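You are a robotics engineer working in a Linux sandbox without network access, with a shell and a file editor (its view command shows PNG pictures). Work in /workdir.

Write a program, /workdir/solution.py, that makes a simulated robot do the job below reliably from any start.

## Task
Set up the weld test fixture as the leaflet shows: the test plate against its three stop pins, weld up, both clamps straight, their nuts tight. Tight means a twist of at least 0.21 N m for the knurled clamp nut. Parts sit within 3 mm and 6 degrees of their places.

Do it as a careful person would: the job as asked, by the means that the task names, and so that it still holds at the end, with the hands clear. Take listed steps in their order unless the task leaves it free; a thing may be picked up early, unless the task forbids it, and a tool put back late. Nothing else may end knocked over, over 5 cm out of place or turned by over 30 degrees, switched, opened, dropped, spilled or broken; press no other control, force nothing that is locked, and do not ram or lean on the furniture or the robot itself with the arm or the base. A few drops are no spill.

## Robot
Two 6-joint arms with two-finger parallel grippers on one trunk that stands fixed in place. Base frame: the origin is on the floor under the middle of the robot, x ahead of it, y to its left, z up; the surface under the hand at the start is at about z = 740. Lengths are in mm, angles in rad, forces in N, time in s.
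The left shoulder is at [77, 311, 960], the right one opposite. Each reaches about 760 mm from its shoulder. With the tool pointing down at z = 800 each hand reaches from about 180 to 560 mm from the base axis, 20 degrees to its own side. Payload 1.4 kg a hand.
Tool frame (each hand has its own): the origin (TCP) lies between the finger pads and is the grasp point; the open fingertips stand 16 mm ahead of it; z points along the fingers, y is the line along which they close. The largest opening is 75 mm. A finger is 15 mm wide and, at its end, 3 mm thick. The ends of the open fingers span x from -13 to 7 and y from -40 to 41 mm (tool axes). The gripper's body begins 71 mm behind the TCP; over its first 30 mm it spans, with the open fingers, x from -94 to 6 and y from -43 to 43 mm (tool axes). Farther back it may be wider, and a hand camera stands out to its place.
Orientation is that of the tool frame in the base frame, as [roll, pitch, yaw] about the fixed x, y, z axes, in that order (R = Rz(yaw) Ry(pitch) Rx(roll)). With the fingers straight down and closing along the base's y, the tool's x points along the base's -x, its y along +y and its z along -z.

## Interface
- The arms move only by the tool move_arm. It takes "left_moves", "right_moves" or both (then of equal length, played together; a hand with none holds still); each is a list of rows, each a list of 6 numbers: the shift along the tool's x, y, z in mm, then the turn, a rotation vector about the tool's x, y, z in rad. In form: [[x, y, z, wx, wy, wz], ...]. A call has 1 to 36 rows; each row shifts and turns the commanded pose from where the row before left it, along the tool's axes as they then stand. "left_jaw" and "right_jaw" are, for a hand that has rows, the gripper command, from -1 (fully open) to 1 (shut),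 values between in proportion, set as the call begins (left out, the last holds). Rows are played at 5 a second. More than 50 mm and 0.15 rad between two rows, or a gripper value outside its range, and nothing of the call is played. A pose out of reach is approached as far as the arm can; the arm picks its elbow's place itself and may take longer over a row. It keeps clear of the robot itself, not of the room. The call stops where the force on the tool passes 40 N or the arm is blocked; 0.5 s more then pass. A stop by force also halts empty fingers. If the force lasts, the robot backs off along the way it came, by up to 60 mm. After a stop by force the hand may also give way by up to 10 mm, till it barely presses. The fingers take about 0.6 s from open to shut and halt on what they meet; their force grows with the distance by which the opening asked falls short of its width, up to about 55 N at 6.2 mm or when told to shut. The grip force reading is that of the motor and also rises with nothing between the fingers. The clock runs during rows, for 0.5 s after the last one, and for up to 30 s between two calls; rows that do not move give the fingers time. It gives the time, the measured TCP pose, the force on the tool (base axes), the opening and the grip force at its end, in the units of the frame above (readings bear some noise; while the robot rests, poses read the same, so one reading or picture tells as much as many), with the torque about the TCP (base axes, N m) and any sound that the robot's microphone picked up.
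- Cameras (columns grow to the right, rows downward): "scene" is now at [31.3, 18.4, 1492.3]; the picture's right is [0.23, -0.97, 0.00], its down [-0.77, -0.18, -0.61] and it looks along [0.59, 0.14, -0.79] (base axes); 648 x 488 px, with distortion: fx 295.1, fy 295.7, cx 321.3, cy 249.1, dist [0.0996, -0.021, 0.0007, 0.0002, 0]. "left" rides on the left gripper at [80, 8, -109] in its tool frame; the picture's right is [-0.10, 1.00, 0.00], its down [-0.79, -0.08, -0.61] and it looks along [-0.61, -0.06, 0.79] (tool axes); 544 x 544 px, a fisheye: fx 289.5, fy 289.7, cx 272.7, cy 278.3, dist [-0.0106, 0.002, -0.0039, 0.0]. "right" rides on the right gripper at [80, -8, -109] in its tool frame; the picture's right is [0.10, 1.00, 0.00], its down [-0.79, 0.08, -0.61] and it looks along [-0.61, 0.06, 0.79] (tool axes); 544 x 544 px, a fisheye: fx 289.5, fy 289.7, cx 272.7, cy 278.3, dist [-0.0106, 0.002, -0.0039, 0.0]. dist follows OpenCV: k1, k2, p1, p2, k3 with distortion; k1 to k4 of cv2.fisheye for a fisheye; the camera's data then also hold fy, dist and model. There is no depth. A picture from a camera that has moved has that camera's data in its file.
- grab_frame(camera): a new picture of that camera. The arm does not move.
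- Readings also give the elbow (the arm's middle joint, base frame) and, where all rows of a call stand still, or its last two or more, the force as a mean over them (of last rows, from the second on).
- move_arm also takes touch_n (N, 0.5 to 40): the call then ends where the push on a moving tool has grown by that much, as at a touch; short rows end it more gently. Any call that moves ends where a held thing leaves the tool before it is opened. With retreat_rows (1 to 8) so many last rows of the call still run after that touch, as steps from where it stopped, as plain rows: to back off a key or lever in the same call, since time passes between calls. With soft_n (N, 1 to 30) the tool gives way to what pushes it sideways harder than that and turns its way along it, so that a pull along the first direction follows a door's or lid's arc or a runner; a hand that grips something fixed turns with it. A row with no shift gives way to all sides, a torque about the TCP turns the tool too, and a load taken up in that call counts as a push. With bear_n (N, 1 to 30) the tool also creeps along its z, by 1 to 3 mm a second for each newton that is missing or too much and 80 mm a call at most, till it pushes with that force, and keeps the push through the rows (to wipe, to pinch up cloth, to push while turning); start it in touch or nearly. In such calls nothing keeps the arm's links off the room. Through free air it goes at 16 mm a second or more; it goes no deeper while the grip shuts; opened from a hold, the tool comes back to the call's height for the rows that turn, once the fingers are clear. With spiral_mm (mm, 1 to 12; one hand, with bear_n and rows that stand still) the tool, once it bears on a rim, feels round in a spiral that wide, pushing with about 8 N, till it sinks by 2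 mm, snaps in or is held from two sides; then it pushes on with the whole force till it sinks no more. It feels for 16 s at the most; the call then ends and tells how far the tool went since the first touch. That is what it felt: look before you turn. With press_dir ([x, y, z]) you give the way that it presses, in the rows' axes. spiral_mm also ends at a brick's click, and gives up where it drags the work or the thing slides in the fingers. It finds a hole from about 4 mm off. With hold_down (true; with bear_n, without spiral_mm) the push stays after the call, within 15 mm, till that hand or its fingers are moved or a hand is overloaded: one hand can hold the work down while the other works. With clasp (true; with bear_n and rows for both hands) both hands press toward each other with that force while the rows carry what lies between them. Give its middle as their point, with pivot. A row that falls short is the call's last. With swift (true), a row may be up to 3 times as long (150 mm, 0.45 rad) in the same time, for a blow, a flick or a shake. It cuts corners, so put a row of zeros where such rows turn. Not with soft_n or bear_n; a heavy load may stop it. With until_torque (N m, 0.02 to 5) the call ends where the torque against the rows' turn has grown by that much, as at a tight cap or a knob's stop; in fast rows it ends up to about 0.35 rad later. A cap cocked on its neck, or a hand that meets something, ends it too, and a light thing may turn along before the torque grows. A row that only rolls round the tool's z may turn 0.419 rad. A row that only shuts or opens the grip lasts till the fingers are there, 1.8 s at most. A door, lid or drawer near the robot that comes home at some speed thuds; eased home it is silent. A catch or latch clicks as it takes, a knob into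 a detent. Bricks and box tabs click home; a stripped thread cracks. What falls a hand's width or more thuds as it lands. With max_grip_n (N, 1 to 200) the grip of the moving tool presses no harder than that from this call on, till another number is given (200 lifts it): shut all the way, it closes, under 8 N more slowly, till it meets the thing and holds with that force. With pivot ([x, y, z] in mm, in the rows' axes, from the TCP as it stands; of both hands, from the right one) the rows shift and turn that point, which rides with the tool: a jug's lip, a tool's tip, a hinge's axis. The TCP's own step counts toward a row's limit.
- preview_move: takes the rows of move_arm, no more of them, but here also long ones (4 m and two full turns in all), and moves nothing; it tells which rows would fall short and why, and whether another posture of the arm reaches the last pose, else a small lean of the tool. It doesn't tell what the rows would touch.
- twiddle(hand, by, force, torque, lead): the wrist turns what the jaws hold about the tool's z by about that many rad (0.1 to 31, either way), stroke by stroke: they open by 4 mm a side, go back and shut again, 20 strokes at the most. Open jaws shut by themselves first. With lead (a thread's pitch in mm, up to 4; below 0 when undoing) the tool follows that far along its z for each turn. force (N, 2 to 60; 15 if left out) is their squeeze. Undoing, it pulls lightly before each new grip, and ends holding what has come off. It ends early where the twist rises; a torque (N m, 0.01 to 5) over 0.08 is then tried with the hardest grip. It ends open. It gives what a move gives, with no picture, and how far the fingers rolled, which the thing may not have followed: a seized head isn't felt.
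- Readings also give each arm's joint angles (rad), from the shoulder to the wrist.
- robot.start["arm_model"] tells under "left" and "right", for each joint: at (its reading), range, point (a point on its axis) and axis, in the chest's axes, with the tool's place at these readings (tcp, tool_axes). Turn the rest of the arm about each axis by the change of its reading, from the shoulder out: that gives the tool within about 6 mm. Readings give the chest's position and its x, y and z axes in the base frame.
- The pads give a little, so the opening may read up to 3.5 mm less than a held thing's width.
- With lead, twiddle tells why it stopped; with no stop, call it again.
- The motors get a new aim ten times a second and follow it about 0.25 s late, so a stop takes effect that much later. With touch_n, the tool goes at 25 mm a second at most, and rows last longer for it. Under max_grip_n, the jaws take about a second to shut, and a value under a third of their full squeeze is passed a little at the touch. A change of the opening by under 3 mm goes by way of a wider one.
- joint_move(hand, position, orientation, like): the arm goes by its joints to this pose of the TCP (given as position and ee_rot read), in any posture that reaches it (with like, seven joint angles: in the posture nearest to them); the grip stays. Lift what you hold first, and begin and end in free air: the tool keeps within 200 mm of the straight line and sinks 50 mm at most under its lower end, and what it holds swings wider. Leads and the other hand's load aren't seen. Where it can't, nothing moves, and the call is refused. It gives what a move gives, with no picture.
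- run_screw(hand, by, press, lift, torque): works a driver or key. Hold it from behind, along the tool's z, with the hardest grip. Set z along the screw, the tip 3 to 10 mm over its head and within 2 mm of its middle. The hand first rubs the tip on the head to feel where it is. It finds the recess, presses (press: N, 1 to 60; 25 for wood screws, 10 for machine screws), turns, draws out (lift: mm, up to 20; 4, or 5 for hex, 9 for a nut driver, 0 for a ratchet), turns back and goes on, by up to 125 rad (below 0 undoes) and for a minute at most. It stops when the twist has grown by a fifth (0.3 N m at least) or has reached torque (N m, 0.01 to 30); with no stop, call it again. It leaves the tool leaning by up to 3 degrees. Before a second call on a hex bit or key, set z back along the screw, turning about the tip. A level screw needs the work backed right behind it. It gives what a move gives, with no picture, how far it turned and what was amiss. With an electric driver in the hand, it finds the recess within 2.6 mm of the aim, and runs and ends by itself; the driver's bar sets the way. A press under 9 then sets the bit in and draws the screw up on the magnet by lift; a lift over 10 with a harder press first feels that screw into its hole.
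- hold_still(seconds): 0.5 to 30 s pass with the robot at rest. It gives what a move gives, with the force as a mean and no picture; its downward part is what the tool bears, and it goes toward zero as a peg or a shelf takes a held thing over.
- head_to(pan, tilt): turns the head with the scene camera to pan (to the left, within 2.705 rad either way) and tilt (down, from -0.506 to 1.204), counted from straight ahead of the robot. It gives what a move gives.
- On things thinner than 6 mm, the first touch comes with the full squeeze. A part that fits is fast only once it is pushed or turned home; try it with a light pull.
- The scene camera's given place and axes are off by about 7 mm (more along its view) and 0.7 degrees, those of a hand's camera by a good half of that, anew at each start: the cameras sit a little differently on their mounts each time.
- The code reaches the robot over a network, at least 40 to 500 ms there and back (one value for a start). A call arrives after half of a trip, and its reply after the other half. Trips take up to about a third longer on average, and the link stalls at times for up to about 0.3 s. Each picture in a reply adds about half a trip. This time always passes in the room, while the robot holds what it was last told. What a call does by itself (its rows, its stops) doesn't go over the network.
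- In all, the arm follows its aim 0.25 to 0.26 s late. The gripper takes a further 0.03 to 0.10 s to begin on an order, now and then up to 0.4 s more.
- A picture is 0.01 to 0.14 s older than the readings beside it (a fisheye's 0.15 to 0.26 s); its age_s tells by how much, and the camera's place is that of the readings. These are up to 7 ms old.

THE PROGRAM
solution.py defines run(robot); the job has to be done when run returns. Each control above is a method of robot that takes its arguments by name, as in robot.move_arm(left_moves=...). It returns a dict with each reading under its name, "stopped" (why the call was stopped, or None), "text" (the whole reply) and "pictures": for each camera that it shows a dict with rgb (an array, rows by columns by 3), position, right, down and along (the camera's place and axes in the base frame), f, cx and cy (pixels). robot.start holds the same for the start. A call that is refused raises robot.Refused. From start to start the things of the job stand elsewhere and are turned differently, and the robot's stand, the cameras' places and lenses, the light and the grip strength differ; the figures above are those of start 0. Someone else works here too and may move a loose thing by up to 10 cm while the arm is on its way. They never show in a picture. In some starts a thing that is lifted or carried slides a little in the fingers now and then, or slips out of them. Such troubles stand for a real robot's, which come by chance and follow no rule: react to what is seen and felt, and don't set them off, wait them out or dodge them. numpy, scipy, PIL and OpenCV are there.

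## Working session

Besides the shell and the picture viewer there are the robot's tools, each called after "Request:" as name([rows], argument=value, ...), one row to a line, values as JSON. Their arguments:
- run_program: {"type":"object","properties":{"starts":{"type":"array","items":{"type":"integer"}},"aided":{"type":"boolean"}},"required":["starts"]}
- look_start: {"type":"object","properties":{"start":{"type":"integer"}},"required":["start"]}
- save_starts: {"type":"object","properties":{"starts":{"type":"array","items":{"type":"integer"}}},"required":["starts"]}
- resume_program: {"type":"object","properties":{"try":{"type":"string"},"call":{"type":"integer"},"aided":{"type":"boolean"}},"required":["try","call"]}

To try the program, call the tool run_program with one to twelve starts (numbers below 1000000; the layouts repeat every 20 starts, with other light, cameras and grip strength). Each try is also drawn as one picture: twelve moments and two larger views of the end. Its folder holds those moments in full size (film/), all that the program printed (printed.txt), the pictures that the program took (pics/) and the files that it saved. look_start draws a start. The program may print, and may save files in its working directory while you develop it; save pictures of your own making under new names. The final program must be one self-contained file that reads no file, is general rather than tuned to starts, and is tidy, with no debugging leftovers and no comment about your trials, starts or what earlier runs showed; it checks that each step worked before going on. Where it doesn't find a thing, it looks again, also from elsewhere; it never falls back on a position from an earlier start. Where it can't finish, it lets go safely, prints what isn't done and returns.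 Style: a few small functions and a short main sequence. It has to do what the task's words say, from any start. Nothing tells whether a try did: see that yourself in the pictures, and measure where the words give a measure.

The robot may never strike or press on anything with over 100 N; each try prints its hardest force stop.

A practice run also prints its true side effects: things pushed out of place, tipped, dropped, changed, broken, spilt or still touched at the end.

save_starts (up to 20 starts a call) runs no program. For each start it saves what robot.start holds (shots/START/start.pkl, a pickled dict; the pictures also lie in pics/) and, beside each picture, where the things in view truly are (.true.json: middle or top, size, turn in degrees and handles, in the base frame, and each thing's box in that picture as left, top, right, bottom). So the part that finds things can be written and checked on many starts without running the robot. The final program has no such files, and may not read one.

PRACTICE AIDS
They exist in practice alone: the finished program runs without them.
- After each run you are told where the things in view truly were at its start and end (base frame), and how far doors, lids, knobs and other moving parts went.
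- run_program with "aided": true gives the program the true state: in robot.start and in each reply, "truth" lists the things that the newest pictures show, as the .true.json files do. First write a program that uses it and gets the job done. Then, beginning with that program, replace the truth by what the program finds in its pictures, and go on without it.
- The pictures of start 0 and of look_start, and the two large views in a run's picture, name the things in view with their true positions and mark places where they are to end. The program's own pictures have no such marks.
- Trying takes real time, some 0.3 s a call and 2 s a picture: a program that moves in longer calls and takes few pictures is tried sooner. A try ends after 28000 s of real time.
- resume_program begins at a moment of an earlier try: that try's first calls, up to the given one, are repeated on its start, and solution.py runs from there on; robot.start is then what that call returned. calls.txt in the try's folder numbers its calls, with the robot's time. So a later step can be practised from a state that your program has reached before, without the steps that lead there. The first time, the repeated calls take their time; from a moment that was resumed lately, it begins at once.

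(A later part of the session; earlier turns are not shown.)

View /workdir/tmp/a.png

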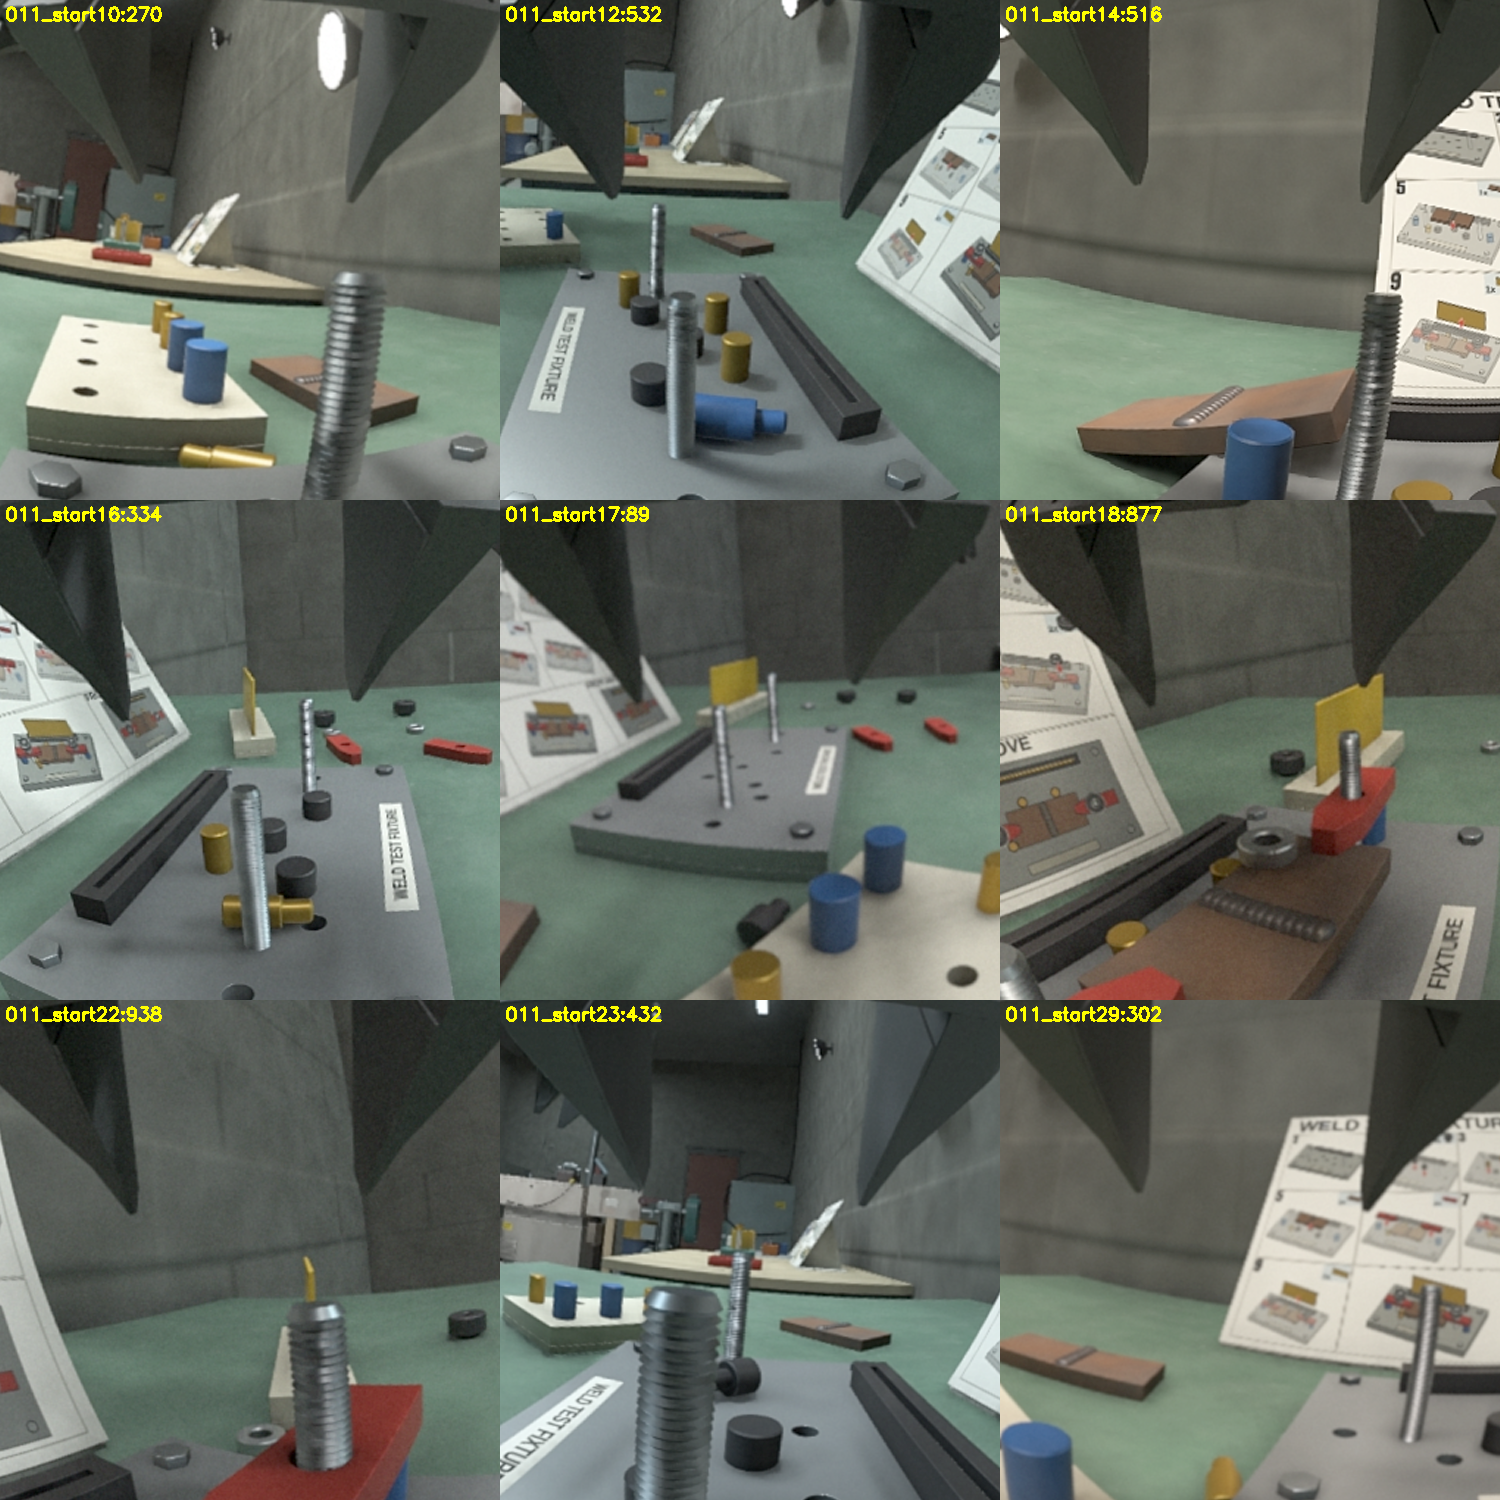

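```bash
cd /workdir && ls -la . src dev && wc -l src/*.py && cat build.py
```

```text
.:
total 148
drwxr-xr-x 10 agent agent  4096 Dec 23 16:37 .
drwxr-xr-x 22 root  root   4096 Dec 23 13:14 ..
-rw-r--r--  1 agent agent   889 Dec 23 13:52 build.py
drwxr-xr-x  2 agent agent  4096 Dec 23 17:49 dev
-rwxr-xr-x  1 agent agent   206 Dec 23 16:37 lg
drwxr-xr-x  4 agent agent  4096 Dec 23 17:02 old
drwxr-xr-x  2 agent agent  4096 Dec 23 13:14 pics
drwxr-xr-x 41 agent agent  4096 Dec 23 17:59 runs
drwxr-xr-x 22 agent agent  4096 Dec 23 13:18 shots
-rw-r--r--  1 agent agent 94482 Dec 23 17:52 solution.py
drwxr-xr-x  2 agent agent  4096 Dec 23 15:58 src
drwxr-xr-x  3 agent agent  4096 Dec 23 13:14 start0
drwxr-xr-x  3 agent agent  4096 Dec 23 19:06 tmp

dev:
total 48
drwxr-xr-x  2 agent agent 4096 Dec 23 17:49 .
drwxr-xr-x 10 agent agent 4096 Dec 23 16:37 ..
-rw-r--r--  1 agent agent 1583 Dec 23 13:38 arm0.py
-rw-r--r--  1 agent agent 3281 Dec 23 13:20 base.py
-rw-r--r--  1 agent agent 2374 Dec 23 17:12 cases.py
-rw-r--r--  1 agent agent 1277 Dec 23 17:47 drop.py
-rw-r--r--  1 agent agent 2621 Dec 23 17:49 fake.py
-rw-r--r--  1 agent agent 2613 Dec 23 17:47 head.py
-rw-r--r--  1 agent agent  795 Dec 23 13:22 mont.py
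-rw-r--r--  1 agent agent 1219 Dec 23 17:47 pics.py
-rw-r--r--  1 agent agent 3196 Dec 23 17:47 replay.py
-rw-r--r--  1 agent agent  434 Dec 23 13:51 sub.py

src:
total 120
drwxr-xr-x  2 agent agent  4096 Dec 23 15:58 .
drwxr-xr-x 10 agent agent  4096 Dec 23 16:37 ..
-rw-r--r--  1 agent agent  2352 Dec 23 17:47 a_geometry.py
-rw-r--r--  1 agent agent  9260 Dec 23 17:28 b_models.py
-rw-r--r--  1 agent agent  9352 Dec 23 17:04 c_vision.py
-rw-r--r--  1 agent agent 14103 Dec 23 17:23 d_arm.py
-rw-r--r--  1 agent agent  7991 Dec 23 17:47 e_finding.py
-rw-r--r--  1 agent agent  8015 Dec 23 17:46 f_cell.py
-rw-r--r--  1 agent agent  4136 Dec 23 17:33 g_survey.py
-rw-r--r--  1 agent agent  7438 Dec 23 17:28 h_planning.py
-rw-r--r--  1 agent agent  9746 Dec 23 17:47 i_handling.py
-rw-r--r--  1 agent agent 13508 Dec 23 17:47 j_steps.py
-rw-r--r--  1 agent agent  4686 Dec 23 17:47 k_main.py
  102 src/a_geometry.py
  187 src/b_models.py
  162 src/c_vision.py
  251 src/d_arm.py
  132 src/e_finding.py
  157 src/f_cell.py
   98 src/g_survey.py
  137 src/h_planning.py
  203 src/i_handling.py
  255 src/j_steps.py
  116 src/k_main.py
 1800 total
"""build.py final | dev [extra.py] [resume RUNDIR CALL]"""
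import sys,glob,re,base64
src=''.join(open(f).read() for f in sorted(glob.glob('/workdir/src/*.py')))
a=sys.argv[1:]
def build(a):
    if a[0]=='final': return re.sub(r'^ *#D .*\n','',src,flags=re.M)
    s=re.sub(r'^( *)#D ',r'\1',src,flags=re.M)+'\n\n'+open('/workdir/dev/head.py').read()+'\nRESUME=None\n'
    if 'resume' in a:
        i=a.index('resume'); d=glob.glob(f'/workdir/runs/{a[i+1]}*')[0]
        s+=f'RESUME={base64.b64encode(open(f"{d}/cp{int(a[i+2]):04d}.pkl","rb").read())!r}\n_D["n"]=_D["n0"]={int(a[i+2])}\n'
    for f in a:
        if f.endswith('.py'): s+='\n'+open(f).read()
    return s+'''
_run=run
def run(robot):
    try: _run(_Rec(robot))
    except Exception: note(_tb.format_exc()); print('CRASH', _tb.format_exc()[-300:])
'''
if __name__=='__main__': open('/workdir/solution.py','w').write(build(a))
```

```bash
cd /workdir && python3 build.py final && cat src/a_geometry.py src/b_models.py src/c_vision.py
```

```text
"""Sets up the weld test fixture in the leaflet's order, guided by the hand cameras."""
import contextlib
import itertools

import cv2
import numpy as np
from scipy.ndimage import gaussian_filter1d, maximum_filter1d
from scipy.spatial.transform import Rotation

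DEG = np.pi / 180
UP = np.array([0., 0., 1.])


class Trouble(Exception):
    """A step did not work."""


class Lost(Trouble):
    """A part is not where it was thought to be."""

    def __init__(self, part):
        super().__init__(f"the {part.kind} is not where it was")


# ---------------------------------------------------------------- rigid poses

def pose(R=np.eye(3), p=(0, 0, 0)):
    T = np.zeros(np.broadcast_shapes(np.shape(R)[:-2], np.shape(p)[:-1]) + (4, 4))
    T[..., :3, :3], T[..., :3, 3], T[..., 3, 3] = R, p, 1
    return T


def inv(T):
    return pose(T[:3, :3].T, -T[:3, :3].T @ T[:3, 3])


def apply(T, points):
    return np.asarray(points, float) @ T[:3, :3].T + T[:3, 3]


def rot(vector):
    return cv2.Rodrigues(np.asarray(vector, float))[0]


def rotvec(R):
    return Rotation.from_matrix(R).as_rotvec()


def norm(v):
    return np.linalg.norm(v, axis=-1)


def unit(v):
    return v / (norm(v)[..., None] + 1e-12)


def best_of(candidates):
    """The candidate whose first entry is the greatest."""
    return max(candidates, key=lambda candidate: candidate[0])


def wrap(angle, period=2 * np.pi):
    return (angle + period / 2) % period - period / 2


def flat(x=0., y=0., z=0., yaw=0.):
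    return pose(rot(UP * yaw), (x, y, z))


def yaw_of(T):
    return np.arctan2(T[1, 0], T[0, 0])


def plumb(T):
    return flat(*T[:3, 3], yaw_of(T))


def shifted(T, shift):
    return pose(T[..., :3, :3], T[..., :3, 3] + shift)


def turned(T, turn, about):
    R = rot(turn)
    return pose(R, about - R @ about) @ T


def nudged(T, twist):
    """T shifted and turned along its own axes."""
    return T @ pose(rot(twist[3:]), twist[:3])


def twist_between(A, B):
    D = inv(A) @ B
    return np.r_[D[:3, 3], rotvec(D[:3, :3])]


def aimed(point, heading, tilt):
    """Tool poses with level jaws whose fingers lean from straight down toward the heading."""
    angles = np.stack(np.broadcast_arrays(heading, np.pi - tilt), -1)
    return pose(Rotation.from_euler("ZY", angles.reshape(-1, 2)).as_matrix().reshape(angles.shape[:-1] + (3, 3)), point)


# ---------------------------------------------------------------- shapes of things

COLOURS = dict(  # of level and of upright faces
    bench=((80, 96, 83), (80, 96, 83)), base=((90, 90, 90), (49, 55, 51)), hole=((32, 32, 32), (32, 32, 32)),
    label=((150, 147, 140), (150, 147, 140)), black=((47, 46, 45), (25, 26, 25)), slot=((12, 12, 12), (12, 12, 12)),
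    steel=((100, 101, 100), (50, 58, 52)), stud=((75, 75, 75), (82, 83, 84)), wood=((155, 145, 131), (80, 82, 72)),
    bore=((70, 65, 57), (70, 65, 57)), brass=((110, 85, 38), (80, 61, 26)), blue=((56, 86, 131), (29, 44, 64)),
    rust=((99, 76, 64), (36, 31, 25)), red=((134, 50, 45), (60, 23, 19)), redbore=((45, 12, 9), (45, 12, 9)),
    weld=((78, 72, 70), (66, 60, 58)), yellow=((160, 132, 42), (104, 85, 28)), paper=((150, 150, 146), (150, 150, 146)),
    hand=((45, 45, 45), (28, 29, 28)))
PAINT = {name: 2 * i for i, name in enumerate(COLOURS)}
PALETTE = np.array(list(COLOURS.values()), float).reshape(-1, 3)


def circle(radius, x=0., y=0., sides=20):
    angles = np.arange(sides) * 2 * np.pi / sides
    return np.c_[np.cos(angles), np.sin(angles)] * radius / np.sqrt(np.cos(np.pi / sides)) + (x, y)


def rectangle(x0, x1, y0, y1):
    return np.array([(x0, y0), (x1, y0), (x1, y1), (x0, y1)], float)


def at_height(outline, z):
    return np.c_[outline, np.full(len(outline), float(z))]


def along_edges(starts, ends, spacing):
    """Points spread along line segments, with their directions and segment numbers."""
    counts = np.maximum(np.round(norm(ends - starts) / spacing), 1).astype(int)
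    which = np.repeat(np.arange(len(starts)), counts)
    share = np.concatenate([(np.arange(n) + .5) / n for n in counts])[:, None]
    return starts[which] + share * (ends - starts)[which], unit(ends - starts)[which], which


class Solid:
    """A convex solid spanned over rings of corners."""

    def __init__(self, rings, paint):
        rings, self.paint = np.array(rings, float), PAINT[paint]
        ahead, k = np.roll(rings, -1, 1), rings.shape[1]
        self.corners = rings.reshape(-1, 3)
        self.middle = (self.corners.min(0) + self.corners.max(0)) / 2
        self.radius = norm(self.corners - self.middle).max()
        low, high, low2, high2 = (a.reshape(-1, 3) for a in (rings[:-1], rings[1:], ahead[:-1], ahead[1:]))
        anchors = np.r_[(low + high + low2 + high2) / 4, rings[[0, -1], 0]]
        normals = unit(np.r_[np.cross(high2 - low, high - low2),
                             [np.cross(r[1] - r[0], r[2] - r[1]) for r in rings[[0, -1]]]])
        self.normals = normals * np.sign(np.sum(normals * (anchors - self.corners.mean(0)), 1))[:, None]
        self.offsets = np.sum(self.normals * anchors, 1)
        sides, n = np.arange(len(low)), len(low)
        faces = np.r_[np.c_[np.r_[[n] * k, sides], np.r_[sides, [n + 1] * k]], np.c_[sides, sides // k * k + (sides - 1) % k]]
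        self.points, self.directions, edge = along_edges(np.r_[self.corners, low], np.r_[ahead.reshape(-1, 3), high],
                                                         np.clip(self.radius / 12, 2., 6.))
        self.faces = faces[edge]
        self.sharp = (self.faces.max(1) >= n) | (k < 10)

    def edges(self, eye):
        """Points and directions of the outline and of the creases seen from the eye."""
        facing = (self.normals @ eye > self.offsets)[self.faces].sum(1)
        seen = (facing == 1) | ((facing == 2) & self.sharp)
        return self.points[seen], self.directions[seen]

    def hit(self, eye, rays, up, grow):
        """Distance at which each ray enters the solid, and the paint there."""
        depth, paint, to_middle = np.full(len(rays), np.inf), np.full(len(rays), self.paint), self.middle - eye
        near = to_middle @ to_middle - (rays @ to_middle) ** 2 < (self.radius + 2 * grow) ** 2
        slope = rays[near] @ self.normals.T + 1e-12
        reach = (self.offsets + grow - self.normals @ eye) / slope
        entries = np.where(slope < 0, reach, -np.inf)
        enter, leave = entries.max(1), np.where(slope > 0, reach, np.inf).min(1)
        depth[near] = np.where((enter < leave) & (enter > 0), enter, np.inf)
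        paint[near] += self.normals[entries.argmax(1)] @ up < .8
        return depth, paint

    def distance(self, points):
        return (points @ self.normals.T - self.offsets).max(-1)


def prism(outline, z0, z1, paint):
    return Solid([at_height(outline, z0), at_height(outline, z1)], paint)


def lathe(profile, paint, y=0., sides=20):
    return Solid([at_height(circle(radius, 0, y, sides), z) for radius, z in profile], paint)


def peg(radius, height, paint):
    return [lathe([(radius, 0), (radius, height - .7), (radius - .7, height)], paint),
            lathe([(3.8, -SHANK), (4.6, .8 - SHANK), (4.6, 0)], paint, sides=12)], []


def patch(outline, z, paint):
    """A hole or label, drawn as a film on a level face."""
    film = prism(outline, z - .02, z + .02, paint)
    film.sharp[:] = False
    return film


class Body:
    """A thing made of solids and patches, with its pose T in the base frame."""

    def __init__(self, kind, solids, patches=(), T=None):
        self.kind, self.solids, self.patches, self.T = kind, list(solids), list(patches), T
        self.holder = None  # the rack or stand that it sits in
        self.last_rest = None  # where it was picked up

    @property
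    def middle(self):
        return apply(self.T, self.solids[0].middle)

    def outline(self):
        return np.vstack([s.points[::len(s.points) // 25 + 1] for s in self.solids])

    def edges(self, eye):
        local = apply(inv(self.T), eye)
        points, directions = zip(*(s.edges(local) for s in self.solids + self.patches))
        return apply(self.T, np.vstack(points)), np.vstack(directions) @ self.T[:3, :3].T


def gap(points, things):
    return min(solid.distance(apply(inv(body.T), points)).min() for body in things for solid in body.solids)


BENCH_Z = 740.
BLOCK = 22.  # height of the fixture's base and of both racks; their frames lie in their top faces
SHANK = 12.
PEGS = ("button", "pin", "post")
ROUND = (*PEGS, "washer", "nut")
WIDTH = dict(button=18., pin=14., post=18., plate=50., clamp=22., washer=22.3, nut=32., shield=3.)
HOLES = dict(button=[(-9, -40), (12, 0), (-9, 40)], pin=[(32.3, -26), (32.3, 26), (-19, 62.3)],
             post=[(0, -106), (0, 106)])
STUD_Y, STUD_TOP = 78., 66.
THREAD_TOP, PITCH = 54.6, 1.5  # where a nut's underside is when its thread takes
SLOT_X, RAIL_TOP = 70.6, 13.
RACK_HOLES = [(x, y) for y in (-25, 25) for x in (-63, -21, 21, 63)]


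def bore(z, paint, radius=5.1, x=0., y=0.):
    return patch(circle(radius, x, y, 12), z, paint)


SHAPES = dict(
    fixture=([prism(rectangle(-70, 90, -130, 130), -21.6, 0, "base"),
              prism(rectangle(61.45, 79.6, -83.7, 83.7), 0, RAIL_TOP, "black"),
              *(lathe([(4.95, 0), (4.95, STUD_TOP - 1), (4, STUD_TOP)], "stud", y, 12) for y in (-STUD_Y, STUD_Y))],
             [*(bore(0, "hole", 5.05, *hole) for holes in HOLES.values() for hole in holes),
              patch(rectangle(-62, -47.85, -55.1, 55.1), .62, "label"),
              patch(rectangle(SLOT_X - 1.9, SLOT_X + 1.9, -75.5, 75.5), RAIL_TOP, "slot")]),
    rack=([prism(rectangle(-85, 85, -47, 47), -BLOCK, 0, "wood")], [bore(0, "bore", 5.1, *h) for h in RACK_HOLES]),
    stand=([prism(rectangle(-86, 86, -22, 22), -BLOCK, 0, "wood")], []),
    plate=([prism(rectangle(-55, 55, -25, 25), 0, 12, "rust"),
            Solid([at_height(rectangle(-5.5, 5.5, -25, 25), 12), at_height(rectangle(-2, 2, -23, 23), 15)], "weld")], []),
    clamp=([prism([(-38, -11), (18, -11), (35, -5.2), (35, 5.2), (18, 11), (-38, 11)], 0, 12, "red")],
           [bore(z, "redbore", 5.7) for z in (0, 12)]),
    washer=([prism(circle(11.15), 0, 8, "steel")], [bore(z, "hole", 5.7) for z in (0, 8)]),
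    nut=([lathe([(15.4, 6), (16.2, 6.8), (16.2, 19.2), (15.4, 20)], "black"), lathe([(9.3, 0), (10, .7), (10, 6)], "black")],
         [bore(z, "slot", 5.4) for z in (0, 20)]),
    shield=([prism(rectangle(-75, 75, -1.5, 1.5), 0, 75, "yellow")], []),
    leaflet=([Solid([at_height(rectangle(x, x + 2, -210, 210), z) for x, z in ((0, 0), (140, 265))], "paper")], []),
    trunk=([prism(rectangle(-200, 180, -460, 460), 800, 895, "hand")], []),
    button=peg(9, 14, "black"), pin=peg(7, 23, "brass"), post=peg(9, 26, "blue"))


def make(kind, T=None):
    return Body(kind, *SHAPES[kind], T)


FINGER = [(15.4, -3.6, 0., 2.65), (-1.1, -19.1, 0., 5.7), (-30., -51.7, 2.85, 19.7), (-56., -85., 3., 34.)]
PINCH = np.array([5., 0., 14.])  # between the finger corners that lie lowest when the tool leans forward


def fingers(opening, tip_paint="hand"):
    solids = []
    for side in (1, -1):
        rings = [at_height(rectangle(x, 6.5, side * (opening / 2 + inner), side * (opening / 2 + outer)), z)
                 for z, x, inner, outer in FINGER]
        solids += [Solid([a, b], paint) for a, b, paint in zip(rings, rings[1:], (tip_paint, tip_paint, "hand"))]
    return solids


def beam(start, end, half):
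    across = unit(np.cross(end - start, (.01, .02, 1)))
    ring = rectangle(-half, half, -half, half) @ np.array([across, np.cross(unit(end - start), across)])
    return Solid([start + ring, end + ring], "hand")


# ---------------------------------------------------------------- fitting shapes to pictures

class View:
    """One picture with its lens and the camera's pose T."""

    def __init__(self, picture):
        self.rgb = picture["rgb"].astype(np.float32)
        self.focal = np.array([picture["f"], picture.get("fy", picture["f"])])
        self.centre = np.array([picture["cx"], picture["cy"]])
        self.fisheye = picture.get("model") == "fisheye"
        dist = list(picture.get("dist", [0] * 5))
        self.bend = (dist if self.fisheye else [dist[0], dist[1], dist[4]])[::-1] + [1]
        axes = np.array([picture["right"], picture["down"], picture["along"]]).T
        self.T = pose(rot(rotvec(axes)), picture["position"])
        self.hands, self.anchored = [], False

    @property
    def eye(self):
        return self.T[:3, 3]

    def project(self, points):
        local = apply(inv(self.T), points)
        off = norm(local[..., :2]) + 1e-9
        t = np.arctan2(off, local[..., 2])
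        t = np.minimum(t, 1.5) if self.fisheye else np.tan(np.minimum(t, 1.1))
        return local[..., :2] * (t * np.polyval(self.bend, t * t) / off)[..., None] * self.focal + self.centre

    def rays(self, pixels):
        bent = (np.asarray(pixels, float) - self.centre) / self.focal
        t = norm(bent)
        for _ in range(6):
            t = norm(bent) / np.polyval(self.bend, t * t)
        t = (t if self.fisheye else np.arctan(t))[..., None]
        return np.concatenate([unit(bent) * np.sin(t), np.cos(t)], -1) @ self.T[:3, :3].T

    def shows(self, pixels, border=4):
        inside = np.all((pixels > border) & (pixels < np.array(self.rgb.shape[1::-1]) - 1 - border), -1)
        return inside & (norm((pixels - self.centre) / self.focal) < (1.02 if self.fisheye else 9))

    def colours(self, pixels):
        return cv2.remap(self.rgb, pixels.astype(np.float32), None, cv2.INTER_CUBIC, borderMode=cv2.BORDER_REPLICATE)


def cast(eye, rays, bodies):
    """Depth and paint of what each ray meets first."""
    depth, paint = np.full(len(rays), np.inf), np.full(len(rays), PAINT["bench"])
    for body in bodies:
        local_eye, local_rays = apply(inv(body.T), eye), rays @ body.T[:3, :3]
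        for solid in body.solids + body.patches:
            reach, face = solid.hit(local_eye, local_rays, body.T[2, :3], 1.5 * (body.kind == "hand"))
            paint = np.where(reach < depth, face, paint)
            depth = np.minimum(depth, reach)
    return depth, paint


class Edges:
    """The visible edge points of some bodies, and how edge-like the picture is across each."""
    STEP = .5

    def __init__(self, view, bodies, scene, span):
        points, directions = map(np.vstack, zip(*(b.edges(view.eye) for b in bodies)))
        scene = list(dict.fromkeys([*bodies, *scene, *view.hands]))
        pixels, sight = view.project(points), points - view.eye
        keep = view.shows(pixels) & (cast(view.eye, unit(sight), scene)[0] > norm(sight) - 1.5)
        points, pixels = points[keep], pixels[keep]
        tangents = view.project(points + directions[keep]) - pixels
        normals = unit(tangents)[:, ::-1] * (1, -1)
        before, after = (cast(view.eye, view.rays(pixels + s * normals), scene)[1] for s in (-1.2, 1.2))
        keep = (before != after) & (np.maximum(before, after) < PAINT["hand"])
        self.view, self.points, self.pixels, self.normals = view, points[keep], pixels[keep], normals[keep]
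        self.before, self.after = before[keep], after[keep]
        self.weights = np.minimum(norm(tangents[keep]) / 1.2, 1) * np.where(self.before // 2 == self.after // 2, .4, 1)
        self.offsets = np.arange(-span, span + .1, self.STEP)
        self.score = self.strength = np.zeros((0, len(self.offsets)))
        if keep.any():
            self.rate()

    def rate(self):
        """Scores each offset by its contrast and by how well the colours on both sides fit."""
        offsets = np.arange(self.offsets[0] - 2, self.offsets[-1] + 2.1, self.STEP)
        line = self.pixels[:, None] + offsets[:, None] * self.normals[:, None]
        sideways = (self.normals[:, ::-1] * (1, -1))[:, None]
        profile = np.mean([self.view.colours(line + s * sideways) for s in (-1.5, -.5, .5, 1.5)], 0).clip(0)
        self.strength = norm(gaussian_filter1d(profile, 1.3, axis=1, order=1))[:, 4:-4] / self.STEP
        logs, palette = np.log(profile + 10), np.log(PALETTE + 10)
        wanted = (palette[self.after] - palette[self.before])[:, None]
        miss = logs[:, 8:] - logs[:, :-8] - wanted
        tint, wanted_tint = (norm(v - v.mean(-1, keepdims=True)) for v in (miss, wanted))
        light = .3 + np.abs(wanted.mean(-1)) * np.where(miss.mean(-1) * wanted.mean(-1) > 0, 1.2, .3) + .4 * wanted_tint
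        fit = np.exp(-.5 * (miss.mean(-1) / light) ** 2 - .5 * (tint / (.09 + .4 * wanted_tint + .06 * np.abs(wanted.mean(-1)))) ** 2)
        contrast = self.strength / (profile[:, 4:-4].mean(-1) + 40)
        peak = self.strength >= maximum_filter1d(self.strength, 5, axis=1)
        peak[:, [0, -1]] = False
        self.score = peak * fit * contrast ** 2 / (contrast ** 2 + .05 ** 2)

    def slopes(self, T):
        """How far each edge moves across itself for a twist along the axes of T."""
        moved = (apply(nudged(T, twist * 1e-4) @ inv(T), self.points) for twist in np.eye(6))
        return np.stack([np.sum((self.view.project(m) - self.pixels) * self.normals, 1) for m in moved], 1) * 1e4


def search(score, weights, offsets, slopes, centre, spread):
    """Coarse search for the twist that lays the most edge points on edges of the picture."""
    random, rows = np.random.default_rng(0), np.arange(len(score))
    best, seeds = centre, centre[None]
    for scale in (1.2, .6, .3, .15, .07):
        blur = max(np.sqrt(np.mean(np.sum((slopes * spread) ** 2, 1))) * scale * .3, .7) / Edges.STEP
        field = np.max([np.roll(score, k, 1) * np.exp(-.5 * (k / blur) ** 2)
                        for k in range(-int(2.5 * blur), int(2.5 * blur) + 1)], 0)
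        twists = seeds[random.integers(len(seeds), size=700)] + random.normal(size=(700, 6)) * spread * scale
        twists[0] = best
        columns = np.round((twists @ slopes.T - offsets[0]) / Edges.STEP).astype(int)
        merit = (field[rows, columns.clip(0, len(offsets) - 1)] * (columns >= 0) * (columns < len(offsets))) @ weights
        seeds = twists[np.argsort(.2 * np.sum(((twists - centre) / spread) ** 2, 1) - merit)[:8]]
        best = seeds[0]
    return best


def settle(score, strength, weights, offsets, slopes, twist, centre, spread):
    """Robust least squares on the nearest edges: the twist, its information and each point's agreement."""
    rows = np.arange(len(score))
    for width in (1.5, 1., .7, .5, .5):
        expected = slopes @ twist
        column = np.argmax(score * np.exp(-.5 * ((offsets - expected[:, None]) / (1.5 * width)) ** 2), 1)
        column = column.clip(1, len(offsets) - 2)
        a, b, c = (strength[rows, column + k] for k in (-1, 0, 1))
        found = offsets[column] + Edges.STEP * np.clip((c - a) / (2 * np.maximum(2 * b - a - c, 1e-6)), -.5, .5)
        trust = weights * score[rows, column] / (1 + ((found - expected) / width) ** 2) ** 2 / .4 ** 2
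        information = slopes.T @ (slopes * trust[:, None])
        twist = np.linalg.solve(information + np.diag(spread ** -2.), slopes.T @ (trust * found) + centre / spread ** 2)
    return twist, information, (np.abs(found - slopes @ twist) < 1.) & (score[rows, column] > .2)


class Fit:
    """Moves the bodies, or with of_camera the one view and its hand, until edges and pictures agree."""

    def __init__(self, views, bodies, scene, spread, of_camera=False, frame=None):
        movers = [views[0], *views[0].hands[:1]] if of_camera else bodies
        prior = frame = movers[-1].T if frame is None else frame
        links, spread = [inv(frame) @ m.T for m in movers], np.maximum(spread, 1e-5)
        self.share, self.count, self.information = 0., 0., np.zeros((6, 6))
        reach = np.max(spread[:3]) + np.max(spread[3:]) * (150 if of_camera else 30)
        nearest = max(min(norm(v.eye - frame[:3, 3]) for v in views), 100)
        for first, span in ((True, int(np.clip(800 * reach / nearest, 5, 45))), (False, 4), (False, 3)):
            sets = [Edges(view, bodies, scene, span) for view in views]
            score, strength, weights = (np.concatenate([getattr(e, name) for e in sets])
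                                        for name in ("score", "strength", "weights"))
            if len(weights) < 6:
                break
            slopes = np.vstack([e.slopes(frame) for e in sets]) * (-1 if of_camera else 1)
            centre, offsets = twist_between(frame, prior), sets[0].offsets
            twist = search(score, weights, offsets, slopes, centre, spread) if first else np.zeros(6)
            twist, self.information, agree = settle(score, strength, weights, offsets, slopes, twist, centre, spread)
            frame = nudged(frame, twist)
            for mover, link in zip(movers, links):
                mover.T = frame @ link
            self.count, self.share = weights @ agree, weights @ agree / weights.sum()
            #D self.sets, self.agree = sets, agree
        self.change = twist_between(prior, frame)
        #D fitted(self, views, bodies, of_camera)
```

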